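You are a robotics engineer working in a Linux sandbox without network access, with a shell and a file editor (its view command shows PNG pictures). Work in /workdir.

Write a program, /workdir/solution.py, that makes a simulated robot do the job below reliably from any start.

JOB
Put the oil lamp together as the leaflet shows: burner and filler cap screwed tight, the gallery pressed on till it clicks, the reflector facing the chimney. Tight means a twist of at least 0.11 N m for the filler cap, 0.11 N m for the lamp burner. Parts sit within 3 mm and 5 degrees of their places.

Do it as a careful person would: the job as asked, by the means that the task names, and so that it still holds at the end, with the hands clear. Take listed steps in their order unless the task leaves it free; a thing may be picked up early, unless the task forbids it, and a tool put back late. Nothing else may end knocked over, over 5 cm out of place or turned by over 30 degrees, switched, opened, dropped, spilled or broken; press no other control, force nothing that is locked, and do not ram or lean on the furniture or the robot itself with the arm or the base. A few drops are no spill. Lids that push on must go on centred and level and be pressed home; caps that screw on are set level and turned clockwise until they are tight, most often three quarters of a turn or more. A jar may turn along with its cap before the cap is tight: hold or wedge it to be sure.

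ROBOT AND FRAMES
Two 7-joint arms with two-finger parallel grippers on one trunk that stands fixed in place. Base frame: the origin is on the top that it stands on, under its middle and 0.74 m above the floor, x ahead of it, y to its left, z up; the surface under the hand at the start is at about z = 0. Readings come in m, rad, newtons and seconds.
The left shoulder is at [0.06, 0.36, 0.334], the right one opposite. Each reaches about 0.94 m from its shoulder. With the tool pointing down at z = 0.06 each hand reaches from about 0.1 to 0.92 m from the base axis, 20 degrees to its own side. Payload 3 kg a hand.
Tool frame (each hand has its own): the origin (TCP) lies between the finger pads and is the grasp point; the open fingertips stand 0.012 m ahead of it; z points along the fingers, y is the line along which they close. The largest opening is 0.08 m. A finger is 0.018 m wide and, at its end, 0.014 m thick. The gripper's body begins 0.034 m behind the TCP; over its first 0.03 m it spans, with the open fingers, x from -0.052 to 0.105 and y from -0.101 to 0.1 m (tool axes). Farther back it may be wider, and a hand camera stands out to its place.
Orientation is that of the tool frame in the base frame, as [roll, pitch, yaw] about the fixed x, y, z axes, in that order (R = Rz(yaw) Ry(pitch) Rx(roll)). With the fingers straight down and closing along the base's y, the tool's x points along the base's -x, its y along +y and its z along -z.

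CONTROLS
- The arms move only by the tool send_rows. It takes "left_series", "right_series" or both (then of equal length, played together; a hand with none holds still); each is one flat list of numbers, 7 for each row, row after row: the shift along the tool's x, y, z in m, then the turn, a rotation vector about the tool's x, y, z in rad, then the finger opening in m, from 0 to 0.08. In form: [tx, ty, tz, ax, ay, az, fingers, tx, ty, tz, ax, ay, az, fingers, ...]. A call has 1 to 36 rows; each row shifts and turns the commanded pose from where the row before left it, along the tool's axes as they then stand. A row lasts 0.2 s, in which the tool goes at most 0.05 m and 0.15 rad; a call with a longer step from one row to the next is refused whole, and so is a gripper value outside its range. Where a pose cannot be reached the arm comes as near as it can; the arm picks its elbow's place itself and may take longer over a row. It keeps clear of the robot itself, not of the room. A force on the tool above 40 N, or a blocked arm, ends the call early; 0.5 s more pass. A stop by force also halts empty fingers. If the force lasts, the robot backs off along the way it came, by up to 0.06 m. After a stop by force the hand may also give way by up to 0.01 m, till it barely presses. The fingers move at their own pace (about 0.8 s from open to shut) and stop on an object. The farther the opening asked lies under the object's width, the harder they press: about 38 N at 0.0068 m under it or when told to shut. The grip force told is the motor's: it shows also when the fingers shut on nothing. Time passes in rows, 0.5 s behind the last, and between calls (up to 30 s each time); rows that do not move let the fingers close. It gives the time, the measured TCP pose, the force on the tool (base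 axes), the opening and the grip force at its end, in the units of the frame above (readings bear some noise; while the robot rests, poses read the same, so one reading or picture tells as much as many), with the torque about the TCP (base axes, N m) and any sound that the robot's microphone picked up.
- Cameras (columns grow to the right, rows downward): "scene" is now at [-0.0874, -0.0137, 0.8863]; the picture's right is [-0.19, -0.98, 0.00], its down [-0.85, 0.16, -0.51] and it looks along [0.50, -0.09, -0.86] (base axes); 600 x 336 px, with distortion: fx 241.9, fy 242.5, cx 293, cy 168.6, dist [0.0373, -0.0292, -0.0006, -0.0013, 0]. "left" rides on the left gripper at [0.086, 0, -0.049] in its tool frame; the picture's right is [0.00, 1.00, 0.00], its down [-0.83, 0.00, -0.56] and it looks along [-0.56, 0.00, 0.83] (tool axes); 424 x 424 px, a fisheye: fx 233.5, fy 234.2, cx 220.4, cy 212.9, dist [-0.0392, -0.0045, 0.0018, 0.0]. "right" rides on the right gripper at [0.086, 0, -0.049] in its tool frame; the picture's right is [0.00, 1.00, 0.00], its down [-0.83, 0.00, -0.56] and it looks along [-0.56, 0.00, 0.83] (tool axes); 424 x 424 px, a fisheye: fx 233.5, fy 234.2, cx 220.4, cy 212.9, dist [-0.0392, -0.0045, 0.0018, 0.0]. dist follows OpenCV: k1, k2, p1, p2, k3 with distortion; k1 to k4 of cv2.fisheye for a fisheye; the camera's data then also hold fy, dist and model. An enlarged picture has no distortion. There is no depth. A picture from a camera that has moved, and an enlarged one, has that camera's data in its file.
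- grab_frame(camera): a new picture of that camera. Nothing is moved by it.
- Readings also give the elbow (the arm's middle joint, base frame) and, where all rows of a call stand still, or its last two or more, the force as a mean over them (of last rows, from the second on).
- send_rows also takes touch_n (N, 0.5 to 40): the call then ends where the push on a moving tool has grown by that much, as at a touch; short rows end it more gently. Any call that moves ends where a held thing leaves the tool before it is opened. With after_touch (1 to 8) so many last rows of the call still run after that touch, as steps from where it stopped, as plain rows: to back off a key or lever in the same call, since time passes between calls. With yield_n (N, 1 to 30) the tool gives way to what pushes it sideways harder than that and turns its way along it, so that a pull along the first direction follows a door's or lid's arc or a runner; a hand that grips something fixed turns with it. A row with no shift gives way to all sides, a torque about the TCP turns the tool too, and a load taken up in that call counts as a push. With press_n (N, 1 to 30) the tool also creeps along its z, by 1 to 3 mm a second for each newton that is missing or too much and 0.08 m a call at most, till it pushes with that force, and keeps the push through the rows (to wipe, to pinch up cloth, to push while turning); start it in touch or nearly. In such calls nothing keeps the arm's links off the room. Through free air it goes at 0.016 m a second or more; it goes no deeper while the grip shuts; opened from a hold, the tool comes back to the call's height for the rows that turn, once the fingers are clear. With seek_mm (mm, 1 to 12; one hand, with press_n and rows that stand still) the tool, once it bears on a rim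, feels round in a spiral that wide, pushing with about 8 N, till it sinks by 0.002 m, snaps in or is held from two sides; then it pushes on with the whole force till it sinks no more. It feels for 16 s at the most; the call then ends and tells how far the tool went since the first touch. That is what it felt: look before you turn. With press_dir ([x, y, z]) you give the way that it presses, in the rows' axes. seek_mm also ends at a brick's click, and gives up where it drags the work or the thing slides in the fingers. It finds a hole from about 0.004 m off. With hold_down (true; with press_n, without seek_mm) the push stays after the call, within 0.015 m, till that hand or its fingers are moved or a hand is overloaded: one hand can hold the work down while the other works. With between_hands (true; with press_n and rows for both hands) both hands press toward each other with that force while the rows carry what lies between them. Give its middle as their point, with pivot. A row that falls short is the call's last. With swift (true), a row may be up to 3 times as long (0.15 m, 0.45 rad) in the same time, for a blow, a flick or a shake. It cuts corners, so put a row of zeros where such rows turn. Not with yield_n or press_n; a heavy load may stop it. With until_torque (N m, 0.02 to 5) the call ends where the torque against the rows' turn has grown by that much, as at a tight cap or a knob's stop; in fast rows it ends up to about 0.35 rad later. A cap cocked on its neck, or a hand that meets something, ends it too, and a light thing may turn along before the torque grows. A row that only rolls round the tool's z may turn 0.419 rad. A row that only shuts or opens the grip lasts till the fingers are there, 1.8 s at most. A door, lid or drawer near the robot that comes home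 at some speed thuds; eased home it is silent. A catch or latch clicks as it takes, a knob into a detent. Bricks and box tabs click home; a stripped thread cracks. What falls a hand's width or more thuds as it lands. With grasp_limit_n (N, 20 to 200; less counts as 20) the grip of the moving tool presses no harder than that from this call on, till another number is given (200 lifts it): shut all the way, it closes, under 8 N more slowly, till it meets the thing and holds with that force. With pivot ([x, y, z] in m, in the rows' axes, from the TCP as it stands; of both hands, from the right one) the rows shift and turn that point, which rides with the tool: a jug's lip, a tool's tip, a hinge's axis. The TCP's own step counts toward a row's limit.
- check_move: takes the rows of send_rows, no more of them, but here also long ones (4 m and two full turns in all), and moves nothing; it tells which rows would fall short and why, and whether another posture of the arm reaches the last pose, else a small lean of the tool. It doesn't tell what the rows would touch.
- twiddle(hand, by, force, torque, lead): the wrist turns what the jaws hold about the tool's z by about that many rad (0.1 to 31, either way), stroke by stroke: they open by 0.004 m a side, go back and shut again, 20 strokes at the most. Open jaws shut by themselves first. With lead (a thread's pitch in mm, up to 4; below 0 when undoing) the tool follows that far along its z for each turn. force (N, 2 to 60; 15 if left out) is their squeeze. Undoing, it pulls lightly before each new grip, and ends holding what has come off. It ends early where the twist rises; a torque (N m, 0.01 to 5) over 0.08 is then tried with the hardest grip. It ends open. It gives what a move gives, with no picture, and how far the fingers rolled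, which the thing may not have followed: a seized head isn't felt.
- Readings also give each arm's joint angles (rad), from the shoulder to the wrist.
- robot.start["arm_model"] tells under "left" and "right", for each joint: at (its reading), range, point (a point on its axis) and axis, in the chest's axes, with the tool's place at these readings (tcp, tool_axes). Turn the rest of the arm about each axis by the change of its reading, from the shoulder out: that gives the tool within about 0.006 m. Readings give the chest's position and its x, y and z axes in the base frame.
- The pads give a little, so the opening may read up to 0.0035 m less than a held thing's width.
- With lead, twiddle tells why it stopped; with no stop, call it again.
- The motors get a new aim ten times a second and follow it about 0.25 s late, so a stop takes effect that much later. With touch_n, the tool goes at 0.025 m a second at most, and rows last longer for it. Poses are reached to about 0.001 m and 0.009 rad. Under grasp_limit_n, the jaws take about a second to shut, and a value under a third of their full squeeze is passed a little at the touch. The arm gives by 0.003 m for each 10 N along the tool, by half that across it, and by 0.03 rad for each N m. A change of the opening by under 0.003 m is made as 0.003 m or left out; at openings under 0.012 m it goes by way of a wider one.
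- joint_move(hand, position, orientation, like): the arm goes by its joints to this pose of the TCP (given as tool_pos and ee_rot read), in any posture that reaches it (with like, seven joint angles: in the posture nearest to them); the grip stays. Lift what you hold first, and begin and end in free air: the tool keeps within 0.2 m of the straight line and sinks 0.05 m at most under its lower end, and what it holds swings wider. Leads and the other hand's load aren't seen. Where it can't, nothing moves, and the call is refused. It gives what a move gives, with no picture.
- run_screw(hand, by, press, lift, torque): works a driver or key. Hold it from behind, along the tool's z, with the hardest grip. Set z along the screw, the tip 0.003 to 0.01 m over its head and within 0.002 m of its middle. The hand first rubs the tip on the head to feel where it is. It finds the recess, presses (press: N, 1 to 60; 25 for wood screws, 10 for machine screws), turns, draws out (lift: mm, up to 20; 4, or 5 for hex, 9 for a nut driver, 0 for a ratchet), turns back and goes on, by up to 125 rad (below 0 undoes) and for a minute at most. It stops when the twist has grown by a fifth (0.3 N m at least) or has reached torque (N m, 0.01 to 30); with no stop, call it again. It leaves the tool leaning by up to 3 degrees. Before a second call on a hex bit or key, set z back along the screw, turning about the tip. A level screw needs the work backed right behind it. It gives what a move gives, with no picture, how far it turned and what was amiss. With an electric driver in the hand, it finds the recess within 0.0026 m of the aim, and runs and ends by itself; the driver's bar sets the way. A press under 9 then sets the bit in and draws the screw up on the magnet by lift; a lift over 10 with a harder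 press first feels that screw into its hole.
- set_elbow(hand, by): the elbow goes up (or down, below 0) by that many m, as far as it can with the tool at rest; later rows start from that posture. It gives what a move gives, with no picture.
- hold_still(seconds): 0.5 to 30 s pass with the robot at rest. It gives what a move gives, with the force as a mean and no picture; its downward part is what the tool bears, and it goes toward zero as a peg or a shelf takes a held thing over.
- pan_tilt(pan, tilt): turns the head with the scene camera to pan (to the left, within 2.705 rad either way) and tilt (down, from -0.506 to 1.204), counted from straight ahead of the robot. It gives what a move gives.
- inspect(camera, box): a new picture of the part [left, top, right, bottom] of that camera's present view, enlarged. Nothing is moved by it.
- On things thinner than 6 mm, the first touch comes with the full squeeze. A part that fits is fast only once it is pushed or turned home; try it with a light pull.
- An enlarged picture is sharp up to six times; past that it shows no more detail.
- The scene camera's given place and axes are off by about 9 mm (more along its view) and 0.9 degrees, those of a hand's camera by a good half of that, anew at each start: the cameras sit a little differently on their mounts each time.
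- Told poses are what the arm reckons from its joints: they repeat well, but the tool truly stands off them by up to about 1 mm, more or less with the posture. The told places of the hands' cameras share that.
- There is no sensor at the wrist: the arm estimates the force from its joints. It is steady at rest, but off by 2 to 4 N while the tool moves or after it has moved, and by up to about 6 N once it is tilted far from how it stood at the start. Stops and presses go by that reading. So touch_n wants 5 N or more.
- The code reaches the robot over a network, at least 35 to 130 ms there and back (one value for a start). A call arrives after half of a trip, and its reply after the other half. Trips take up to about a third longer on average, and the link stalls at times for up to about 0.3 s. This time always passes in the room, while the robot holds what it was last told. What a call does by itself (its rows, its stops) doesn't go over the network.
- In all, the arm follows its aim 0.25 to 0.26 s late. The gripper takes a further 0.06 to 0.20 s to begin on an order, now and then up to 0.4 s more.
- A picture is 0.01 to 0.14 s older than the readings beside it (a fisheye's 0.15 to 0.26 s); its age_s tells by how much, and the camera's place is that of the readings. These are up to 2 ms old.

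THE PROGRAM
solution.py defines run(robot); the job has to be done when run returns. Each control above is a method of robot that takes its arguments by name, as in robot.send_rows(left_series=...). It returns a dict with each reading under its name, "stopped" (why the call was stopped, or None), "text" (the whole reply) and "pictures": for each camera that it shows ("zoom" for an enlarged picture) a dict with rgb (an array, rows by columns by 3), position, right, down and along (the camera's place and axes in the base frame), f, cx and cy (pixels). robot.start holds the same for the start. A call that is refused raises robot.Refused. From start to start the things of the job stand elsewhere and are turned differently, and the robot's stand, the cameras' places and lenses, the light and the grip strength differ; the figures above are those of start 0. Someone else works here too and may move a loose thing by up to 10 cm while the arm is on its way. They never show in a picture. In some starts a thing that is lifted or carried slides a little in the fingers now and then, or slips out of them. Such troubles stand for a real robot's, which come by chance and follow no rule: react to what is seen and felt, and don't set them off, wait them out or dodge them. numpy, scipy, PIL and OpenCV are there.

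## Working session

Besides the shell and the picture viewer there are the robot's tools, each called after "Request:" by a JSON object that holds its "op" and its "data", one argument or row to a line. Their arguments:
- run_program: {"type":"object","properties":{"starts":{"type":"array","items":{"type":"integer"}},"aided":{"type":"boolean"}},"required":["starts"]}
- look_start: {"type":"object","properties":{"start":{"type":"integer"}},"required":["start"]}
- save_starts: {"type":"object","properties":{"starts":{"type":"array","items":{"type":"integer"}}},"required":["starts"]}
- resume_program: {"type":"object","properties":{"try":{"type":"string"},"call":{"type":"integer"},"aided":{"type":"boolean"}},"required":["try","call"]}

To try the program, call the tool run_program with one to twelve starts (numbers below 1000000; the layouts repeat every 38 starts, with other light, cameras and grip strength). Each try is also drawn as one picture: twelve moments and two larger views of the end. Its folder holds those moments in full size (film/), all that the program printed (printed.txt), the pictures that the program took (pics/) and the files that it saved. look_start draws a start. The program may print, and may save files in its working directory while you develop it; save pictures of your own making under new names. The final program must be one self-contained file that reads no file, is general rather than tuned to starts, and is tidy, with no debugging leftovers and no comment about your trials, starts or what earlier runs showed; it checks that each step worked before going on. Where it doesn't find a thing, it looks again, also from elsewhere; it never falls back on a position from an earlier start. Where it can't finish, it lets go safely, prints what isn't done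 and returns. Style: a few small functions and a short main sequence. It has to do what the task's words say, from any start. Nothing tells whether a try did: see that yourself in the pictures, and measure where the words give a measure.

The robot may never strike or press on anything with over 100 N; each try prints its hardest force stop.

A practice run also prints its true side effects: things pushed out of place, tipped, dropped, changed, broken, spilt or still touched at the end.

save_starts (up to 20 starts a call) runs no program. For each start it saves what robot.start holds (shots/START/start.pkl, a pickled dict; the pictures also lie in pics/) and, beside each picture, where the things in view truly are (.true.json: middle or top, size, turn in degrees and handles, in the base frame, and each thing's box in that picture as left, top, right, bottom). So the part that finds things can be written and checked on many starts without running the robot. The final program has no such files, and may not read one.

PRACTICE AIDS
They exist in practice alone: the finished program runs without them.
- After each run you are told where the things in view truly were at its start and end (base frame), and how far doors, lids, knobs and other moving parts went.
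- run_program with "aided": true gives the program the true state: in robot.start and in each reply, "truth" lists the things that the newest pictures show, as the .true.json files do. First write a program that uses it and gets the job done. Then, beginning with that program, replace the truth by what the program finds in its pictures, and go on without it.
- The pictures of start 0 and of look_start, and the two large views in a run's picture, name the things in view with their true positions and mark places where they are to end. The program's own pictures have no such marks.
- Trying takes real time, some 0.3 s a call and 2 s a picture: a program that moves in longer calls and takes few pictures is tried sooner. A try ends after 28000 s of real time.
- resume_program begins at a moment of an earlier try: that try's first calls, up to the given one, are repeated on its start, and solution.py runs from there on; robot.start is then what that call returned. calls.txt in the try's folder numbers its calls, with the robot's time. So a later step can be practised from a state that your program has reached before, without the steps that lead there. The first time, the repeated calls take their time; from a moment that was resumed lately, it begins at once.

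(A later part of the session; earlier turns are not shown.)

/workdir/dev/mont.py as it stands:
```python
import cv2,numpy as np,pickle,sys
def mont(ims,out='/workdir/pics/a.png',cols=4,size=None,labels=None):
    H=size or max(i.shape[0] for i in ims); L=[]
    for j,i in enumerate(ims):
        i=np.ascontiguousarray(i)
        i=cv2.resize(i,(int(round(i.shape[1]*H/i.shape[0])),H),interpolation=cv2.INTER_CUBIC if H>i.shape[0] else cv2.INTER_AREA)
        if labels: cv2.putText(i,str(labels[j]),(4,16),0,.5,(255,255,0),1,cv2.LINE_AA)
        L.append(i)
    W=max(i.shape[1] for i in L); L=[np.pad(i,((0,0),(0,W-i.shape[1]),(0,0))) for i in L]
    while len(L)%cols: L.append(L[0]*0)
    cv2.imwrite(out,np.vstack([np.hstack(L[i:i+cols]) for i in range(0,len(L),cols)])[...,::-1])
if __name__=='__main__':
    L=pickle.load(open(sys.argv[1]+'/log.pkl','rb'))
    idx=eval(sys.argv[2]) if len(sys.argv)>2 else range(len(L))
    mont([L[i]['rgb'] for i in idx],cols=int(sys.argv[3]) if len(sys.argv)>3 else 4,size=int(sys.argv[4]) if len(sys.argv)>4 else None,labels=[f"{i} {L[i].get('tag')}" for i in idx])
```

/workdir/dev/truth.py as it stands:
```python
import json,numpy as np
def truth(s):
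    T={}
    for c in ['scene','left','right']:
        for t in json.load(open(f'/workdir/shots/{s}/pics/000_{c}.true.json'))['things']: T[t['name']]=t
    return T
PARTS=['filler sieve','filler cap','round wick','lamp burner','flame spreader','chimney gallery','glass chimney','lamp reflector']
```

```bash
cd /workdir && for d in runs/026*; do echo == $d; cat $d/out.txt | cut -c1-220 | head -120; done
```

```text
== runs/026_start191
  locate ['lamp leaflet', 'oil lamp font', 'slotted block', 'lamp reflector', 'lamp parts rack', 'round wick', 'glass chimney', 'lamp burner', 'chimney gallery', 'filler cap', 'filler sieve', 'flame spreader'] None 0.0
  found glass chimney [ -55.25 -661.35   34.4 ] 0.0 1.39
  found filler sieve [284.64 368.29   0.  ] 1.0 1.42
cal [ -2.46   4.85   3.4   -4.46 -11.4    3.78] [ 300.33   27.2     0.      0.      0.   1801.24] [0.88, 0.84, 0.87, 0.81]
cal [ 3.7  -1.54 -7.23  8.59 -1.83  3.61] [ 300.2    27.8    -0.01    0.      0.   1800.51] [0.87, 0.81, 0.85, 0.8]
  @ 48
filler sieve right cost 0.62 tilt 0.3 [ 0.  0. 60.] [ 0.9   0.86  0.41  1.6  -0.41  0.48 -3.23] 92.5
  loose [277.84 352.38   0.01   0.     0.     0.  ] [ 0.74 -0.53] 0.73 T[278.0, 353.0, 11.0, 0.0]
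  grip 20.7
  held 0 ([-1.4, 0.4, 0.1, -0.9], 0.76) ([-2.2, 0.4, 0.6, 2.0], 0.78) ([-2.6, 0.4, 0.5, 26.1], 0.81)
  mouth 40 [-0.1   0.32  0.15  0.    0.   13.73] 0.92 318
  held 0 ([-0.3, 0.0, 0.1, 1.3], 0.77) ([-0.8, 0.0, 0.5, 2.2], 0.78) ([-1.2, -0.0, 0.5, 26.3], 0.81)
  @ 72
  over [-0.35 -1.15 16.78]
  in 76 [-0.35 -1.15 -1.  ] [-1.1  1.   0.6] False
  mouth 40 [ 1.08  0.01  0.05  0.    0.   -9.84] 0.86 139
  held 0 ([-0.7, -0.1, 0.4, 3.2], 0.79) ([-2.0, -0.1, 1.2, 0.9], 0.75) ([-0.6, -0.1, 0.1, 27.8], 0.8)
  down [ 0.07 -0.66 -0.8 ]
  @ 81
  mouth 25 [-0.12  0.09  0.09  0.    0.   -7.53] 0.92 202
  fitted [ -0.18  -0.03  -2.07   0.74 -11.4    0.  ] 0.88 T[287.0, 84.0, 76.0, 65.0]
  @ 83
filler cap right cost 0.24 tilt 0.0 [ 0.  0. 60.] [ 1.02  0.57  0.15  1.96 -0.14  0.62 -2.92] 136.2
  loose [297.58 206.87  -0.13   0.     0.     0.  ] [-0.25 -0.39] 0.87 T[297.0, 207.0, 13.0, 0.0]
  grip 30.9
  held 0 ([-1.7, 0.3, -0.1, 2.6], 0.75) ([-1.9, 0.3, 0.0, 2.6], 0.75) ([-1.9, 0.3, 0.0, 6.1], 0.76)
  mouth 40 [-0.52 -0.17 -0.12  0.    0.    5.04] 0.84 576
  held 0 ([-0.1, 0.0, 0.0, 0.8], 0.76) ([-0.1, 0.0, 0.0, 0.8], 0.76) ([-0.1, 0.0, 0.0, 1.8], 0.76)
  @ 107
  over [ 0.3   0.21 25.49]
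  in 111 [0.21 0.54 5.79] [-0.5  1.1  1.7] True
  mouth 40 [ 0.09 -0.03  0.04  0.    0.    0.16] 0.81 240
  held 0 ([-0.4, 0.1, -0.1, 5.5], 0.71) ([-0.5, 0.1, -0.0, 5.8], 0.71) ([-1.0, 0.0, 0.4, 17.3], 0.74)
  down [0.26 0.53 6.02]
  @ 116
  arc right 4.2 [ 0.98  0.2   0.12  2.4  -0.04  0.54 -2.83] 174.5
  mouth 25 [-0.69 -0.52 -0.05  0.    0.   -1.74] 0.77 461
  fitted [ -0.26   0.43   5.69 -14.38  -9.34  -0.  ] 0.85 T[287.0, 84.0, 85.0, 72.0]
  turn 0.37 [-2.2 -0.2  2.3] [ 0.05 -0.14  0.02] True
  mouth 25 [-0.24  0.39  0.02  0.    0.   -2.09] 0.55 301
  fitted [-0.16  0.22  5.98 -9.55 -6.87  0.  ] 0.81 T[287.0, 84.0, 85.0, 72.0]
  twiddle 129 199.9 None
  mouth 25 [-0.21 -0.25 -0.08  0.    0.    0.12] 0.57 288
  fitted [ 0.03  0.23  5.67 -7.35 -7.49  0.  ] 0.81 T[287.0, 85.0, 85.0, 72.0]
  turn 0.42 [ 0.  -0.5  1.1] [0.09 0.1  0.09] True
  mouth 25 [-0.02  0.03  0.01  0.    0.   -1.97] 0.58 298
  fitted [-0.17  0.41  5.38 -9.54 -5.73 -0.  ] 0.81 T[287.0, 85.0, 84.0, 71.0]
  twiddle 141 218.7 None
  mouth 25 [-0.02 -0.09 -0.04  0.    0.   -0.52] 0.58 283
  fitted [ -0.1    0.25   5.1  -10.58  -5.79  -0.  ] 0.79 T[287.0, 85.0, 84.0, 71.0]
  turn 2.05 [-0.4  0.6  0.1] [-0.06 -0.01  0.17] True
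  mouth 25 [ 0.15  0.19 -0.02  0.    0.    2.41] 0.61 287
  fitted [-0.03  0.24  4.46 -6.46 -7.16 -0.  ] 0.79 T[287.0, 85.0, 83.0, 70.0]
  twiddle 153 239.9 None
  mouth 25 [ 0.09  0.08 -0.01  0.    0.    0.33] 0.61 270
  fitted [-0.16  0.23  3.98 -8.35 -6.16 -0.  ] 0.8 T[287.0, 85.0, 83.0, 70.0]
  turn 0.99 [-0.5  0.5 -0.3] [-0.13 -0.04  0.32] True
  mouth 25 [-0.09  0.06  0.07  0.    0.   -0.01] 0.6 265
  fitted [-0.08  0.08  3.76 -7.99 -5.15  0.  ] 0.78 T[287.0, 85.0, 83.0, 70.0]
  twiddle 165 259.8 None
  mouth 25 [-0.02 -0.29 -0.05  0.    0.   -0.14] 0.64 270
  fitted [ 0.03  0.19  3.45 -6.06 -5.12  0.  ] 0.78 T[287.0, 85.0, 82.0, 69.0]
  turn 0.32 [-1.3  0.5  1. ] [-0.11  0.01 -0.01] True
  mouth 25 [ 0.17  0.09 -0.13  0.    0.   -0.23] 0.64 269
  fitted [-0.02  0.26  3.21 -6.35 -6.17  0.  ] 0.78 T[287.0, 85.0, 82.0, 69.0]
  twiddle 177 278.0 None
  mouth 25 [-0.42  0.35  0.09  0.    0.    1.28] 0.63 270
  fitted [-0.14  0.12  2.8  -9.66 -5.63  0.  ] 0.79 T[287.0, 85.0, 82.0, 69.0]
  turn 2.83 [-1.5  1.5  0.6] [-0.08 -0.24  0.04] True
  mouth 25 [ 0.07 -0.02 -0.03  0.    0.    0.09] 0.65 259
  fitted [-0.07  0.06  1.97 -7.02 -5.08 -0.  ] 0.79 T[287.0, 85.0, 81.0, 68.0]
  twiddle 189 300.9 None
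  mouth 25 [ 0.01 -0.52 -0.21  0.    0.   -1.1 ] 0.66 249
  fitted [ 0.06  0.2   1.62 -4.51 -6.36  0.  ] 0.77 T[287.0, 85.0, 80.0, 67.0]
  turn 3.64 [ 1.6  2.7 -0.2] [-0.42 -0.06  0.03] True
  mouth 25 [ 0.04  0.41 -0.07  0.    0.   -0.26] 0.64 237
  fitted [-0.11  0.18  0.22 -8.13 -5.32 -0.  ] 0.78 T[287.0, 84.0, 79.0, 66.0]
  ! 201 329.6 None the twist at the wrist rose to the torque asked for [ 0.19  0.49  0.84  2.36 -0.72  0.56 -2.11] [286.3  84.1  88.8] [ 0.1 -0.3 -0.5]
  twiddle 201 329.6 the twist at the wrist rose to the torque asked for
  mouth 25 [ 0.18 -0.04  0.47  0.    0.    2.62] 0.76 432
  fitted [  0.05   0.2   -0.   -12.98  -3.19  -0.  ] 0.82 T[287.0, 85.0, 79.0, 66.0]
  @ 204
wick right cost 0.1 tilt 0.0 [ 0.  0. 82.] [0.94 0.94 0.   1.05 0.   1.14 0.55] 332.0
  loose [  515.18   267.23     4.12    -7.05     3.44 -1698.02] [ 0.68 -1.3 ] 0.84 T[516.0, 267.0, 45.0, 4.0]
  grip 19.4
  held 0 ([-0.3, 0.3, -0.1, 0.4], 0.86) ([-0.3, 0.3, -0.1, 0.3], 0.86) ([-0.4, 0.3, -0.1, 1.0], 0.86)
  mouth 40 [ 0.64  0.02 -0.02  0.    0.   -3.49] 0.91 504
  held 0 ([-0.0, 0.0, 0.0, -0.2], 0.85) ([-0.0, 0.0, 0.0, -0.2], 0.85) ([0.0, 0.0, 0.0, -0.5], 0.85)
  @ 228
  over [ 0.15 -0.08 86.61]
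  in 232 [ 0.15 -0.08 -1.  ] [ 0.7 -0.4 -0.4] False
  mouth 40 [-0.07 -0.31  0.05  0.    0.    1.44] 0.84 411
  held 0 ([0.0, 0.0, 0.0, 0.8], 0.83) ([-0.0, 0.0, 0.0, 0.9], 0.83) ([0.0, 0.0, 0.0, 9.7], 0.82)
  down [-0.43  0.42 -0.67]
  @ 237
  mouth 25 [ 0.96  0.48  0.09  0.    0.   -3.1 ] 0.84 515
  fitted [-0.25 -0.04 -0.55  0.06 -5.04 -0.  ] 0.83 T[300.0, 28.0, 71.0, 30.0]
  @ 239
burner left cost 0.9 tilt 0.3 [ 0.  0. 60.] [-0.21 -0.12 -0.1   2.9  -0.04  0.66 -0.01] 385.3
  loose [324.4  443.47  -0.19   0.     0.     0.  ] [-0.5  -1.86] 0.81 T[324.0, 444.0, 22.0, 0.0]
  grip 30.9
  held 0 ([-2.0, 0.2, 0.4, 2.3], 0.78) ([-2.4, 0.2, 0.8, 3.3], 0.78) ([-2.5, 0.3, 0.8, 11.2], 0.78)
  mouth 40 [-0.85 -0.72  0.07  0.    0.    8.39] 0.82 248
  held 0 ([-0.3, 0.1, 0.3, 5.4], 0.79) ([-0.4, 0.1, 0.4, 5.6], 0.79) ([-0.5, 0.1, 0.4, 9.1], 0.79)
  @ 265
  over [-0.09 -0.73 53.76]
  in 269 [-0.09 -1.1  13.54] [ 1.6 -0.4  2.3] True
  seek 270 [ 0.84 -1.68  4.34] [ 0.7 -0.2  2.8] it sank and bears ag
  mouth 40 [-0.72 -0.03 -0.16  0.    0.   -1.38] 0.84 499
  held 0 ([0.2, -0.0, -0.1, 3.0], 0.77) ([0.3, -0.0, -0.1, 1.2], 0.78) ([0.5, -0.0, -0.2, -1.6], 0.77)
  down [ 0.47 -0.96  4.57]
  @ 275
  arc left 4.2 [ 0.94 -0.05 -0.    2.69 -0.    0.5   1.4 ] 425.8
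  mouth 25 [0.29 0.04 0.19 0.   0.   6.17] 0.85 431
  fitted [ 0.02  0.08  5.41 -8.39 -1.67  0.  ] 0.81 T[300.0, 28.0, 91.0, 69.0]
  turn -2.66 [ 1.5 -0.8  2.4] [0.23 0.31 0.12] True
  mouth 25 [-0.16 -0.2   0.05  0.    0.   -5.43] 0.79 389
  fitted [ 0.21 -0.43  3.91  4.94  2.23 -0.  ] 0.8 T[300.0, 28.0, 90.0, 68.0]
  twiddle 288 454.8 None
  mouth 25 [-0.14  0.    0.1   0.    0.   -0.72] 0.78 394
== runs/026_start192
  locate ['lamp leaflet', 'oil lamp font', 'slotted block', 'lamp reflector', 'lamp parts rack', 'round wick', 'glass chimney', 'lamp burner', 'chimney gallery', 'filler cap', 'filler sieve', 'flame spreader'] None 0.0
cal [-2.57 -2.    0.64  5.33 -3.83 -1.42] [  341.83  -105.88     0.      -0.      -0.   -2794.26] [0.82, 0.83, 0.83, 0.84]
cal [  2.15  -1.17  -0.03   3.62   5.6  -12.84] [  343.29  -105.42    -0.      -0.      -0.   -2792.5 ] [0.83, 0.85, 0.87, 0.85]
  @ 48
  impossible right 0.66 [-0.11  0.27 -0.96] [ 0.  0. 60.] [ 1.14  0.5   0.32  2.23  0.04  0.18 -0.6 ]
  impossible right 0.74 [-0.15  0.26 -0.96] [ 0.  0. 60.] [ 1.09  0.51  0.36  2.21  0.08  0.22 -0.78]
  impossible right 0.78 [-0.08  0.29 -0.96] [ 0.  0. 60.] [ 1.22  0.49  0.24  2.24  0.04  0.15 -0.45]
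  impossible right 0.96 [-0.18  0.23 -0.96] [ 0.  0. 60.] [ 1.04  0.52  0.41  2.19  0.09  0.26 -0.93]
  impossible right 1.0 [-0.04  0.29 -0.96] [ 0.  0. 60.] [ 1.3   0.48  0.17  2.24 -0.    0.13 -0.27]
  impossible right 1.12 [-0.21  0.21 -0.96] [ 0.  0. 60.] [ 0.99  0.53  0.45  2.17  0.09  0.31 -1.07]
  impossible right 1.14 [ 0.    0.3  -0.96] [ 0.  0. 60.] [ 1.4   0.48  0.07  2.25 -0.    0.12 -0.11]
  impossible right 1.15 [-0.23  0.18 -0.96] [ 0.  0. 60.] [ 1.    0.54  0.44  2.15  0.13  0.37 -1.24]
  impossible right 1.16 [ 0.04  0.29 -0.96] [ 0.  0. 60.] [ 1.51  0.48 -0.03  2.25 -0.    0.12  0.05]
  impossible right 1.6 [-0.26  0.15 -0.96] [ 0.  0. 60.] [ 0.99  0.54  0.45  2.13  0.14  0.42 -1.37]
  impossible right 2.17 [ 0.08  0.29 -0.96] [ 0.  0. 60.] [ 1.62  0.48 -0.13  2.25  0.    0.13  0.21]
  impossible right 1.81 [-0.66  0.27 -0.7 ] [ 0.  0. 60.] [0.51 0.78 0.85 2.09 0.51 0.51 1.13]
  impossible right 2.03 [-0.69  0.19 -0.7 ] [ 0.  0. 60.] [0.65 0.73 0.7  2.01 0.58 0.69 1.01]
filler sieve left cost 2.27 tilt 0.8 [ 0.  0. 60.] [ 1.11 -0.05  0.06  2.98 -0.    1.01 -0.  ] 96.3
  loose [117.05 232.34  -0.05   0.     0.     0.  ] [ 3.02 -0.69] 0.84 T[118.0, 233.0, 11.0, 0.0]
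  grip 20.4
  held 0 ([-0.2, 0.3, 0.5, -0.1], 0.89) ([-2.4, 0.4, 1.7, -0.3], 0.94) ([-2.1, 0.4, 1.3, 36.6], 0.95)
  mouth 40 [ 1.76 -0.25  0.02  0.    0.   -0.04] 0.92 104
  held 0 ([-1.4, 0.1, 0.7, 2.3], 0.95) ([-2.3, 0.1, 1.3, -0.8], 0.93) ([-2.4, 0.1, 2.1, -98.7], 0.97)
  @ 88
  over [ 0.5   0.62 17.33]
  in 92 [ 0.5   0.62 -1.  ] [-0.8  0.9  1.1] False
  mouth 40 [0.49 0.18 0.15 0.   0.   3.62] 0.93 136
  held 0 ([-0.5, -0.0, 0.3, -0.4], 0.97) ([-0.7, -0.0, 0.4, -0.7], 0.97) ([-0.6, -0.0, 1.0, -59.1], 0.98)
  down [-0.01  0.58 -1.48]
  @ 97
  mouth 25 [-0.58 -0.39 -0.08  0.    0.   -7.62] 0.92 139
  fitted [ 0.19 -0.07 -2.44  2.27  3.75  0.  ] 0.99 T[289.0, -124.0, 76.0, 65.0]
  @ 99
filler cap left cost 1.07 tilt 0.3 [ 0.  0. 60.] [-0.1   0.5   0.42  2.2   0.22  0.37 -1.38] 133.1
  loose [601.   157.93  -0.01   0.     0.     0.  ] [-0.44 -0.73] 0.8 T[602.0, 159.0, 13.0, 0.0]
  grip 30.5
  held 0 ([0.3, 0.2, 0.2, -4.1], 0.7) ([0.1, 0.2, 0.4, -1.8], 0.7) ([-1.4, -0.0, 1.9, 32.1], 0.68)
  mouth 40 [ 0.22 -0.14 -0.2   0.    0.   -1.73] 0.81 751
  held 0 ([0.1, 0.0, -0.2, -5.3], 0.74) ([0.1, 0.0, -0.2, -5.6], 0.74) ([0.3, 0.0, -0.3, -13.3], 0.74)
  @ 123
  over [-0.37  1.11 25.28]
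  in 127 [-0.32  0.66 12.31] [-2.3  0.8  0.7] True
  seek 128 [-0.13  0.25  5.91] [-1.   0.5  1.8] it sank and bears ag
  mouth 40 [-0.27 -0.38 -0.03  0.    0.   -3.99] 0.69 142
  held 0 ([-0.4, -0.0, 0.3, -4.0], 0.68) ([-0.6, -0.0, 0.4, -2.7], 0.68) ([0.1, -0.0, -0.3, -22.8], 0.75)
  down [ 0.25 -0.1   5.93]
  @ 133
  arc left 4.2 [ 1.13  0.28 -0.    2.28  0.    0.59  1.4 ] 175.9
  mouth 25 [-0.16 -0.19 -0.35  0.    0.   -3.22] 0.8 364
  fitted [ -0.1    0.15   5.73  -1.23 -11.16   0.  ] 0.85 T[288.0, -124.0, 85.0, 72.0]
  turn -3.75 [-3.2  0.8  4. ] [0.06 0.02 0.24] False
  mouth 25 [-0.18 -0.51  0.    0.    0.   -3.77] 0.68 549
  fitted [ 0.08  0.21  4.9  -2.54 -6.2   0.  ] 0.79 T[288.0, -124.0, 84.0, 71.0]
  turn -3.74 [-6.9  2.4  1.9] [-0.03 -0.12  0.08] False
  mouth 25 [ 0.05 -0.53 -0.02  0.    0.   -4.98] 0.69 541
  fitted [ 0.11  0.33  3.45 -2.   -6.96  0.  ] 0.78 T[288.0, -124.0, 82.0, 69.0]
  turn -0.82 [-1.9 -1.5  0.1] [ 0.07 -0.17  0.21] True
  mouth 25 [-0.13 -0.32 -0.22  0.    0.   -2.1 ] 0.69 524
  fitted [ 0.09  0.54  3.08 -0.81 -7.65 -0.  ] 0.77 T[288.0, -124.0, 82.0, 69.0]
  twiddle 159 221.5 None
  mouth 25 [-0.   -0.26  0.17  0.    0.   -2.51] 0.7 539
  fitted [ 0.13  0.43  2.85 -3.23 -4.82  0.  ] 0.77 T[288.0, -123.0, 82.0, 69.0]
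  turn -3.74 [-6.2  0.8  3.3] [-0.03  0.02  0.14] False
  mouth 25 [ 0.16 -0.39  0.05  0.    0.   -3.46] 0.71 533
  fitted [ 0.09  0.4   1.43 -2.83 -6.   -0.  ] 0.76 T[288.0, -123.0, 80.0, 67.0]
  turn -3.17 [-4.  -1.7  3.5] [0.02 0.03 0.  ] False
  mouth 25 [ 0.22 -0.04  0.17  0.    0.   -2.53] 0.71 528
  fitted [ 0.13  0.51  0.28 -2.35 -6.96 -0.  ] 0.78 T[287.0, -123.0, 79.0, 66.0]
  ! 178 262.9 None the twist at the wrist rose to the torque asked for [ 0.87  0.39  0.24  2.27 -0.2   0.5   0.84] [ 288.4 -123.2   89.9] [-2.8  0.8 -1.5]
  twiddle 178 262.9 the twist at the wrist rose to the torque asked for
  mouth 25 [0.41 0.24 0.03 0.   0.   3.77] 0.77 561
  fitted [ 0.06  0.09 -0.01  7.01  7.52  0.  ] 0.85 T[287.0, -122.0, 79.0, 66.0]
  @ 181
wick right cost 0.03 tilt 0.0 [ 0.  0. 82.] [ 0.99  0.56  0.07  1.73 -0.05  0.85 -0.6 ] 275.0
  loose [  390.76   221.39     3.99     1.13    -5.43 -1716.55] [0.59 3.21] 0.81 T[390.0, 223.0, 45.0, 4.0]
  grip 18.7
  held 0 ([-0.2, 0.1, 0.7, -2.4], 0.87) ([-0.5, 0.1, 1.0, -0.3], 0.87) ([-0.5, 0.1, 1.0, -0.6], 0.87)
  mouth 40 [-1.13 -0.29  0.08  0.    0.    2.14] 0.87 644
  held 0 ([-0.1, -0.0, 0.1, -0.6], 0.85) ([-0.2, -0.0, 0.1, -0.0], 0.86) ([-0.2, -0.0, 0.1, -0.1], 0.86)
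  @ 208
  over [-0.01 -0.62 85.62]
  in 212 [-0.01 -0.62 -1.  ] [0.9 1.7 1.4] False
  mouth 40 [-0.26  0.15 -0.07  0.    0.    0.51] 0.8 367
  held 0 ([-0.1, -0.0, 0.1, 0.6], 0.78) ([-0.3, -0.0, 0.2, 0.5], 0.77) ([-0.2, -0.0, 0.1, 6.7], 0.78)
  down [-0.08 -0.85 -0.63]
  @ 217
  mouth 25 [ 0.24  0.01  0.15  0.    0.   -0.27] 0.77 544
  fitted [ 0.16  0.15 -1.   -2.35  3.34  0.  ] 0.83 T[342.0, -104.0, 71.0, 30.0]
  @ 219
burner left cost 0.03 tilt 0.0 [ 0.  0. 60.] [ 0.53  0.25 -0.    2.45  0.    0.45 -0.25] 325.8
  loose [477.88 112.67  -0.49   0.     0.     0.  ] [-0.7   0.31] 0.8 T[479.0, 114.0, 22.0, 0.0]
  grip 30.8
  held 0 ([-1.1, 0.3, -0.1, 3.3], 0.82) ([-1.1, 0.3, -0.1, 3.2], 0.82) ([-1.1, 0.3, -0.1, 5.8], 0.82)
  mouth 40 [ 1.68 -0.19  0.04  0.    0.    4.51] 0.82 667
  held 0 ([-0.0, 0.0, 0.0, 0.8], 0.82) ([-0.0, 0.0, 0.0, 0.8], 0.82) ([-0.0, 0.0, 0.0, 1.5], 0.82)
  @ 246
  over [-0.19 -0.01 54.64]
  in 250 [-0.04 -0.06 31.61] [-1.8  0.1  0.3] True
  seek 251 [ 0.33  0.8  13.72] [-2.1 -0.1 -0.8] it sank and bears ag
  in 252 [ 0.43  0.7  13.62] [-1.3  0.1  0.2] True
  seek 253 [ 0.97 -0.39  4.52] [-1.2 -1.4  0.6] it sank and bears ag
  mouth 40 [-0.16  0.03  0.04  0.    0.   -6.31] 0.81 348
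  held 0 ([-0.4, -0.0, -0.6, 8.5], 0.85) ([-0.3, -0.0, -0.7, 8.8], 0.85) ([-0.3, -0.0, -0.7, 14.7], 0.85)
  down [ 0.91 -0.39  5.53]
  @ 258
  arc left 4.2 [ 1.03  0.26 -0.    2.25 -0.    0.63  1.4 ] 372.7
  mouth 25 [ 0.46 -0.2   0.1   0.    0.   -3.79] 0.83 434
  fitted [-0.11 -0.11  5.89  1.73  3.33  0.  ] 0.81 T[342.0, -104.0, 91.0, 69.0]
  turn -3.81 [-1.9 -0.3  3.6] [0.02 0.07 0.05] False
  mouth 25 [ 0.02 -0.38 -0.    0.    0.    1.99] 0.79 372
  fitted [-0.45 -0.03  4.31  0.49 -6.73 -0.  ] 0.81 T[342.0, -104.0, 90.0, 68.0]
  turn -3.81 [-2.3  1.6  3.3] [-0.05 -0.03  0.17] False
  mouth 25 [0.09 0.49 0.16 0.   0.   1.59] 0.77 355
  fitted [-0.56 -0.21  2.47  3.   -8.59  0.  ] 0.79 T[342.0, -104.0, 88.0, 66.0]
  turn -1.34 [-1.   0.  -0.9] [-0.12  0.    0.05] True
  mouth 25 [ 0.1   0.02  0.07  0.    0.   -0.08] 0.78 373
  fitted [-0.25 -0.09  2.33  2.32 -4.61 -0.  ] 0.79 T[342.0, -104.0, 88.0, 66.0]
  twiddle 284 421.9 None
  mouth 25 [ 0.06  0.01 -0.05  0.    0.   -1.54] 0.78 364
  fitted [-0.51 -0.22  2.24  3.21 -4.41  0.  ] 0.78 T[342.0, -104.0, 88.0, 66.0]
```

```bash
cd /workdir && for d in runs/026*; do echo == $d; tail -n +121 $d/out.txt | grep -v -E '^  (held|turn|twiddle|@|impossible)' | cut -c1-170; done | tail -130
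```

```text
    route 407 [0, np.int32(74), np.int32(32), np.int32(51), np.int32(1)] 5.7 [20. 43.]
  found glass chimney [ -54.56 -661.28   34.4 ] 0.0 1.38
chimney right cost 1.57 tilt 0.98 [ 0.  0. 60.] [-0.86  0.11 -0.2   2.82 -1.08  1.05 -0.4 ] 761.6
  loose [ -88.14 -686.06   34.4   -85.43 1569.11   85.43] [-0.   -2.41] 0.24 T[124.0, -193.0, 75.0, 0.0]
  other [0.99 0.11 0.  ] 0.24 0.28
chimney: it is not where it was seen
  locate ['glass chimney'] [ -62.1  -677.29    0.  ] 768.7
  locate ['glass chimney'] None 785.5
    route 397 [0, np.int32(74), np.int32(32), np.int32(51), np.int32(1)] 5.7 [20. 42.]
  found glass chimney [ -56.09 -658.67   34.4 ] 0.0 1.37
chimney right cost 1.53 tilt 0.97 [ 0.  0. 60.] [-0.9   0.09 -0.17  2.84 -1.15  1.03 -0.24] 818.3
  loose [ -45.37 -673.09   34.4   -18.7  1570.72   18.7 ] [-0.   -2.34] 0.26 T[124.0, -193.0, 75.0, 0.0]
  other [1.   0.02 0.  ] 0.26 0.25
chimney: it is not where it was seen
  locate ['glass chimney'] [ -63.62 -674.68    0.  ] 828.3
  locate ['glass chimney'] None 844.6
    route 447 [0, np.int32(73), np.int32(32), np.int32(50), np.int32(1)] 5.7 [22. 42.]
  found glass chimney [ -54.62 -657.99   34.4 ] 0.0 1.37
chimney right cost 1.56 tilt 0.98 [ 0.  0. 60.] [-0.5   0.13 -0.56  2.81 -1.03  1.01 -0.43] 877.3
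  loose [ -89.93 -684.07   34.41  -69.94 1569.66   69.94] [-0.01 -3.87] 0.23 T[124.0, -193.0, 75.0, 0.0]
  other [1.   0.09 0.  ] 0.23 0.28
chimney: it is not where it was seen
    route 70 [0, np.int32(33), np.int32(45), np.int32(1)] 7.0 [30. 50.]
Not done: chimney, reflector
== runs/026_start192
  mouth 25 [-0.22 -0.21  0.05  0.    0.    0.92] 0.77 367
  fitted [ 0.   -0.11  0.51  1.73  1.55  0.  ] 0.77 T[342.0, -104.0, 86.0, 64.0]
  mouth 25 [ 0.04  0.15 -0.02  0.    0.    1.77] 0.76 383
  fitted [ 0.08 -0.11  0.07  1.58  2.37 -0.  ] 0.78 T[342.0, -104.0, 86.0, 64.0]
  mouth 25 [-0.19  0.   -0.01  0.    0.   -0.95] 0.78 376
  fitted [ 0.05 -0.14 -0.24  1.11  1.93 -0.  ] 0.77 T[342.0, -104.0, 85.0, 63.0]
  mouth 25 [ 0.13 -0.1  -0.07  0.    0.    0.01] 0.78 386
  fitted [ 0.02 -0.02 -0.43 -0.25  2.93 -0.  ] 0.79 T[342.0, -104.0, 85.0, 63.0]
  ! 311 488.1 None the twist at the wrist rose to the torque asked for [ 0.89  0.36  0.13  2.25 -0.09  0.53  1.33] [ 341.2 -104.2  104.8] [-2.   0.5  0.9]
  mouth 25 [ 0.33 -0.02  0.42  0.    0.   -3.66] 0.85 435
  fitted [ 0.03 -0.17 -0.43  0.78  3.29  0.  ] 0.81 T[342.0, -104.0, 85.0, 63.0]
flame spreader right cost 0.06 tilt 0.0 [ 0.  0. 60.] [ 1.15  0.6   0.05  1.88 -0.05  0.66 -0.6 ] 498.5
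  loose [288.93 233.34  -0.17   0.     0.     0.  ] [0.92 0.52] 0.87 T[289.0, 234.0, 14.0, 0.0]
  grip 17.2
  mouth 40 [-1.81  0.8  -0.1   0.    0.    3.47] 0.79 1003
  over [-0.19  0.31 17.95]
  in 346 [-0.19  0.31 -1.  ] [ 0.3 -0.2 -0.6] False
  mouth 40 [0.25 0.45 0.32 0.   0.   1.82] 0.75 569
  down [ 0.07  0.97 -1.34]
  mouth 25 [-0.12 -0.35 -0.27  0.    0.   -1.1 ] 0.77 808
  fitted [ 0.04  0.03 -0.81 -3.47  8.91 -0.  ] 0.82 T[342.0, -104.0, 112.0, 98.0]
gallery left cost 0.74 tilt 0.0 [ 0.  0. 60.] [ 1.23  0.16  0.07  2.74 -0.04  0.25 -1.41] 546.3
  loose [163.59 -18.78   0.2    0.     0.     0.  ] [0.55 0.26] 0.6 T[164.0, -18.0, 13.0, 0.0]
  grip 56.8
  mouth 40 [ 0.95 -0.62 -0.05  0.    0.   -1.55] 0.81 975
  over [-0.13 -0.06 41.57]
  in 384 [-0.13 -0.06  1.  ] [-3.6  0.   0.2] False
  ! 388 585.0 snap None [ 0.89  0.36  0.13  2.25 -0.08  0.53 -0.82] [ 341.7 -103.4  103.5] [-7.   5.7 16.3]
  snapped at 17 [-7.   5.7 16.3]
  press -0.9650067486813185 [-9.6 10.7 31.6] snap
  mouth 40 [ 0.32  0.32 -0.14  0.    0.   -2.  ] 0.71 356
  down [-0.28 -1.29 -1.83]
  mouth 25 [-0.58 -0.57 -0.33  0.    0.    2.82] 0.8 682
  fitted [ 0.25  0.07 -0.81 -1.19  0.99 -0.  ] 0.71 T[342.0, -104.0, 102.0, 89.0]
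chimney left cost 1.03 tilt 0.3 [ 0.  0. 60.] [ 1.08  0.99  0.21  0.88  0.09  1.43 -2.08] 594.7
  loose [ 297.54 -357.21   -0.09    0.      0.      0.  ] [-1.02  1.96] 0.51 T[299.0, -356.0, 75.0, 0.0]
  other [0. 0. 1.] 0.51 0.16
  grip 41.5
  mouth 40 [-0.19 -0.04  0.03  0.    0.   -5.01] 0.68 1218
  over [-0.14  0.87 36.89]
  in 423 [-0.14  0.87 -1.  ] [-1.4 -0.5  0.3] False
  mouth 40 [-0.03  0.27  0.12  0.    0.   -3.13] 0.44 1174
  down [-0.41 -0.32  0.37]
  mouth 25 [ 0.55  0.49 -0.16  0.    0.    1.55] 0.54 673
  fitted [-0.1   0.05 -0.05  0.09 -0.56  0.  ] 0.65 T[342.0, -104.0, 169.0, 94.0]
reflector right cost 1.0 tilt 0.9 [ 0.  0. 60.] [ 0.56  0.03  0.02  2.39 -0.63  1.45 -0.49] 654.2
  block 0.85 0.53 T[428.0, -287.0, 18.0, 0.0]
  loose [  427.94  -288.62     3.91    13.34   -11.37 -1732.54] [ 0.2  -0.31] 0.57 T[425.0, -286.0, 97.0, 4.0]
  grip 4.0
  mouth 40 [-5.54  1.15 -0.02  0.    0.    0.55] 0.87 454
  over [-1.72  0.37 37.59]
  in 459 [-1.72  0.37  2.  ] [ 2.4  2.6 -1.1] False
  mouth 40 [-4.1   0.67 -0.    0.    0.    1.73] 0.82 399
  down [-6.76 -1.4   2.87]
  mouth 25 [ 6.67  0.1  -0.08  0.    0.   -0.78] 0.63 959
  fitted [  0.07  -0.07  -2.38   7.24   4.94 -10.45] 0.3 T[369.0, -182.0, 111.0, 18.0]
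reflector: it is not on the lamp
  locate ['lamp reflector'] None 689.3
  found lamp reflector [ 428.28 -288.7     4.04] 1.0 0.02
  locate ['lamp reflector'] [130.   0.   0.] 700.1
  found lamp reflector [ 428.15 -288.68    4.03] 1.0 0.0
  locate ['lamp reflector'] [330.   0.   0.] 712.9
  found lamp reflector [ 428.15 -288.68    4.03] 1.0 0.0
  locate ['lamp reflector'] [530.   0.   0.] 715.9
  found lamp reflector [ 428.15 -288.68    4.03] 1.0 0.0
  locate ['lamp reflector'] [130. 240.   0.] 719.1
Traceback (most recent call last):
  File "/workdir/dev/aided.py", line 91, in main
    try: (fn or L.run)(Counter(robot))
         ~~~~~~~~~~~~~^^^^^^^^^^^^^^^^
  File "/workdir/dev/lamp.py", line 1450, in run
    while to_do and persist(to_do[0].name, assemble, cell, to_do[0]):
                    ~~~~~~~^^^^^^^^^^^^^^^^^^^^^^^^^^^^^^^^^^^^^^^^^
  File "/workdir/dev/lamp.py", line 1437, in persist
    step(cell, subject)
    ~~~~^^^^^^^^^^^^^^^
  File "/workdir/dev/lamp.py", line 1421, in assemble
    locate(cell, FONT, part.shape)
    ~~~~~~^^^^^^^^^^^^^^^^^^^^^^^^
  File "/workdir/dev/lamp.py", line 1195, in locate
    survey(cell) if spot is None else look_down(cell, spot, roll)
                                      ~~~~~~~~~^^^^^^^^^^^^^^^^^^
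  File "/workdir/dev/lamp.py", line 1180, in look_down
    find_things(cell, top_view([view], spot[:2] - 260, spot[:2] + 260), cell.measured)
    ~~~~~~~~~~~^^^^^^^^^^^^^^^^^^^^^^^^^^^^^^^^^^^^^^^^^^^^^^^^^^^^^^^^^^^^^^^^^^^^^^^
  File "/workdir/dev/lamp.py", line 1141, in find_things
    quality, place = fit_in_holder(view, shape, cell.places[holder])
                     ~~~~~~~~~~~~~^^^^^^^^^^^^^^^^^^^^^^^^^^^^^^^^^^
  File "/workdir/dev/lamp.py", line 945, in fit_in_holder
    places = [refine([view], shape, guess, np.array(play) / 2 + (0.3, 0.3, 0.3, 0.005, 0.005, 0),
              ~~~~~~^^^^^^^^^^^^^^^^^^^^^^^^^^^^^^^^^^^^^^^^^^^^^^^^^^^^^^^^^^^^^^^^^^^^^^^^^^^^^
  File "/workdir/dev/lamp.py", line 413, in refine
    matches = [view.match(shape, nudged(guess, pivot, change), reach) for view in views]
               ~~~~~~~~~~^^^^^^^^^^^^^^^^^^^^^^^^^^^^^^^^^^^^^^^^^^^^
  File "/workdir/dev/lamp.py", line 362, in match
    profile = map_coordinates(self.strengths, [layers, probes[..., 1], probes[..., 0]], order=1)
                              ^^^^^^^^^^^^^^
  File "/workdir/dev/lamp.py", line 333, in strengths
    smooth = cv2.GaussianBlur(np.sqrt(self.rgb.astype(np.float32) + 4), (0, 0), 1.0)
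cv2.error: OpenCV(4.12.0) /io/opencv/modules/imgproc/src/smooth.dispatch.cpp:618: error: (-215:Assertion failed) !_src.empty() in function 'GaussianBlur'
```

```bash
cd /workdir && cat runs/025_start192/printed.txt | head -40; cat runs/025_start191/printed.txt | head -30; cat dev/e4.py; cat dev/viz.py
```

```text
filler cap: it is not on the lamp
filler cap: there is no clear way to grip it
filler cap: there is no clear way to grip it
filler cap: there is no clear way to grip it
filler cap: there is no clear way to grip it
filler cap: there is no clear way to grip it
filler cap: there is no clear way to grip it
filler cap: there is no clear way to grip it
filler cap: there is no clear way to grip it
filler cap: there is no clear way to grip it
Not done: filler cap, wick, burner, flame spreader, gallery, chimney, reflector
chimney: it is not where it was seen
chimney: it is not where it was seen
chimney: it is not where it was seen
chimney: it is not where it was seen
chimney: it is not where it was seen
chimney: it is not where it was seen
chimney: it is not where it was seen
chimney: it is not where it was seen
chimney: it is not where it was seen
The lamp is put together.
import sys; sys.path.insert(0,'/workdir/dev')
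from base import *
def run(robot):
    d=Dev(robot); S={'left':1,'right':-1}
    def shot(h,items,full=False):
        d.call('hold_still',seconds=.7)
        g=robot.grab_frame(camera=h)['pictures'][h]
        if full: d.log.append(dict(g,tag='full',cam=h))
        for tag,pt,rad in items: d.zoom(h,pt,rad,g,tag)
    def jm(h,p,R,like=None):
        k={} if like is None else {'like':like}
        r=d.call('joint_move',hand=h,position=list(map(float,p)),orientation=Rot.from_matrix(R).as_euler('xyz').tolist(),**k)
        print('jm',h,r[h+'_tool_pos'],r[h+'_joint angles'],r['stopped'])
    for h in S: jm(h,[.5,.18*S[h],.42],down(0),[.39,0,0,1.7,0,1.4,.39])
    r=d.call('pan_tilt',pan=0,tilt=1.15)
    shot('scene',[],True)
    d.go('left',[.42,.45,.35],down(0))
    F=np.array([.2227,.0704,0]); B=F+[.087,0,.052]
    h='right'
    for p,yaw in (([.28,.07,.16],3.1),([.31,.07,.16],1.57),([.31,.07,.16],2.4),([.36,.07,.16],0)):
        d.go(h,p,down(yaw)); shot(h,[('bracket',B,.028)])
    d.go(h,[.25,-.08,.25],down(1.57)); d.go(h,[.25,-.08,.075],down(1.57)); shot(h,[('fontside',F+[0,0,.05],.11)])
    d.go(h,[.25,-.08,.25],down(1.57)); d.go(h,[.12,-.1,.25],down(2.5));  d.go(h,[.15,-.08,.2],down(2.7)); shot(h,[('post',[0,0,.08],.16)],True)
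    d.go(h,[.3,-.1,.3],down(1.2)); d.go(h,[.339,-.258,.3],down(1.745),w=.04)
    Rf=np.array([.339,-.258,.139])
    shot(h,[('refl',Rf-[0,0,.04],.11)])
    d.go(h,[.337,-.258,.178],down(1.745),touch_n=8); shot(h,[('refl',Rf-[0,0,.04],.11)])
    r=d.send(h,[[0]*6+[0]],grasp_limit_n=20); print(r[h+'_width'],r[h+'_grasp_force'])
    d.go(h,[.337,-.258,.25],down(1.745),step=.01);  shot(h,[('own',[.339,-.258,.17],.11),('tip',[.342,-.257,.07],.035)])
    H=np.array([.36,-.12,.4]); d.go(h,H,down(1.571))
    Ro=down(-1.571,0)@Rot.from_rotvec([0,-.973,0]).as_matrix(); c=H+[0,.28,-.08]
    d.go('left',c-Ro@[.086,0,-.049],Ro)
    shot('left',[('edge',H-[0,0,.08],.11),('tip',H-[0,0,.16],.03),('top',H-[0,0,.02],.04)])
    d.go(h,H,down(0)); shot('left',[('edge',H-[0,0,.08],.11),('tip',H-[0,0,.16],.03)])
    Ro=down(-2.5,0)@Rot.from_rotvec([0,-.973,0]).as_matrix()
    d.go(h,[.45,-.4,.4],down(0));  d.go('left',[.35,.1,.35],Ro); shot('left',[('post',[0,0,.3],.35)],True)
    Ro=down(-1.571,0)@Rot.from_rotvec([0,-.973,0]).as_matrix()
    d.go('left',[.3,.1,.33],Ro); shot('left',[('base',[0.06,-.36,.2],.3)])
    d.save()
import numpy as np,cv2,pickle
import lamp as L
from mont import mont
np.set_printoptions(precision=2,suppress=True,linewidth=170)
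def overlay(view,items,scale=1.5,cols=((0,255,255),(255,0,255),(255,255,0),(255,255,255))):
    im=cv2.resize(view.rgb,None,fx=scale,fy=scale,interpolation=cv2.INTER_CUBIC)
    for k,(shape,T) in enumerate(items):
        P,_=view.edges(shape,T,5)
        for u in view.project(L.moved(T,P)): cv2.circle(im,tuple(np.round(((u+.5)*scale-.5)*16).astype(int).tolist()),10,cols[k%4],-1,cv2.LINE_AA,4)
    return im
def six(T): return np.r_[T[:3,3],L.rotation_vector(T)*1e3]
def calT(d): return L.pose(d[:3],d[3:]*1e-3)
```

```bash
cd /workdir && rm -rf src_v3 && cp -r src src_v3 && cd dev && python3 - <<'E'
import truth,numpy as np,collections
R=collections.defaultdict(list)
for s in range(38):
    for n,t in truth.truth(s).items(): R[n].append(t['centre'])
for n,v in R.items(): v=np.array(v)*1e3; print(n,len(v),v.min(0).round(),v.max(0).round())
E
python3 build.py; timeout 560 python3 d1.py "range(8,36,2)" | cut -c1-330
```

```text
oil lamp font 38 [ 167. -143.   56.] [402. 170.  56.]
filler sieve 36 [  63. -107.    9.] [584. 489.  11.]
round wick 38 [261. 114.  45.] [516. 539.  45.]
flame spreader 36 [ 141. -162.   14.] [543. 450.  14.]
glass chimney 38 [  42. -487.   75.] [439. -92.  75.]
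lamp reflector 38 [ 304. -414.   97.] [515. -48.  97.]
filler cap 38 [  31. -176.   13.] [602. 496.  13.]
lamp burner 38 [ 43. -54.  22.] [525. 471.  22.]
chimney gallery 38 [  49. -383.   13.] [486.  50.  13.]
lamp parts rack 34 [266.  44.   8.] [507. 469.   8.]
lamp leaflet 38 [ 561. -178.  133.] [676. 210. 133.]
slotted block 36 [ 306. -412.   18.] [518. -47.  18.]
unused [] undefined [] lines 1418 long [133, 714, 750, 792, 997, 1275]
8 100 ['filler sieve'] leaf 20/-1d 1.83 | font 17/-1d 1.73 | rack 18/-1d 1.83 | bloc 15/-1d 1.76 | refl 16/-0d 0.63(0.29) | wick 19 0.86(0.07) | chim 13 1.54 | cap 14 1.77 | burn 17 1.74 | spre 18 1.68 | gall 12 1.78 18
10 110 [] leaf 8/-1d 1.92 | font 6/-1d 1.74 | bloc 9/-0d 1.76 | rack ? 1.75 | refl 9/-0d 0.64(0.22) | wick 8 0.84(0.18) | chim 8 1.63 | burn 5 1.83 | cap 6 1.79 | spre 9 1.68 | siev 6 1.84 | gall 7 1.79 15
12 113 [] leaf 5/2d 1.67 | font 14/-1d 1.69 | rack 12/-0d 1.74 | bloc 16/-0d 1.70 | refl 15/-0d 0.58(0.29) | wick 11 0.85(0.08) | chim 16 1.51 | cap 12 1.87 | burn 12 1.79 | spre 12 1.73 | gall 16 1.79 | siev 22 1.05 19
14 t77 [] leaf 22/1d 1.92 | font 22/1d 1.71 | rack 25/0d 1.71 | bloc ? 1.64 | refl 20/1d 0.53(0.24) | wick 25 0.90(0.08) | chim 19 1.33 | cap 22 1.84 | burn 24 1.73 | spre 22 1.69 | gall 24 1.67 | siev 23 1.43 34
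20 114 [] leaf 9/-0d 1.90 | font 8/0d 1.69 | rack 10/0d 1.88 | bloc 10/-0d 1.62 | refl 11/1d 0.58(0.14) | wick 9 0.88(0.07) | chim 9 1.62 | cap 11 1.82 | burn 9 1.74 | spre 10 1.67 | gall 10 1.62 | siev 12 1.31 17
22 125 [] leaf 14/0d 1.89 | font 6/0d 1.79 | rack ? 1.84 | bloc 7/0d 1.82 | refl 7/0d 0.60(0.30) | wick 9 0.86(0.18) | chim 5 1.50 | cap 9 1.82 | burn 11 1.77 | spre 8 1.70 | siev 9 1.78 | gall 7 1.76 27
24 136 [] leaf 40/0d 1.69 | font 29/1d 1.73 | rack 27/-0d 1.80 | bloc 29/1d 1.71 | refl 28/1d 0.68(0.34) | wick 26 0.86(0.08) | chim 25 1.50 | burn 25 1.84 | spre 27 1.69 | cap 22 1.33 | gall 25 1.80 | siev 31 1.46 23
26 140 [] leaf 53/0d 1.80 | font 37/1d 1.64 | bloc 46/0d 1.68 | rack 41/1d 1.67 | refl 46/1d 0.53(0.16) | wick 40 0.86(0.07) | chim 36 1.43 | cap 44 1.87 | burn 36 1.76 | spre 38 1.69 | gall 38 1.76 | siev 36 1.62 27
28 152 [] leaf 18/0d 1.84 | font 18/0d 1.74 | rack 19/0d 1.89 | bloc 20/-0d 1.66 | refl 20/0d 0.65(0.26) | wick 18 0.88(0.05) | chim 22 1.70 | cap 19 1.86 | burn 18 1.78 | spre 18 1.72 | gall 20 1.66 | siev 19 1.39 15
30 171 ['filler sieve'] leaf 3/2d 1.94 | font 2/1d 1.79 | rack 6/1d 1.73 | bloc 6/1d 1.68 | refl 6/0d 0.58(0.23) | wick 7 0.86(0.07) | chim 9 1.35 | cap 7 1.86 | burn 5 1.79 | spre 3 1.69 | gall 6 1.78 | siev ?L 0.91 | siev ?L 0.87 17
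32 178 [] leaf 33/0d 1.84 | font 24/1d 1.68 | rack 29/0d 1.72 | bloc 24/0d 1.72 | refl 24/1d 0.57(0.29) | wick 28 0.85(0.08) | chim 20 1.37 | cap 26 1.81 | burn 28 1.76 | spre 28 1.63 | gall 24 1.80 | siev 26 1.62 24
34 191 [] leaf 17/-1d 1.89 | font 15/0d 1.71 | rack 18/-0d 1.72 | bloc ? 1.64 | refl 19/2d 0.51(0.14) | wick 18 0.88(0.08) | chim 501L 1.39 | cap 18 1.85 | burn 19 1.72 | spre 17 1.71 | gall 18 1.62 | siev 17 1.42 31
```

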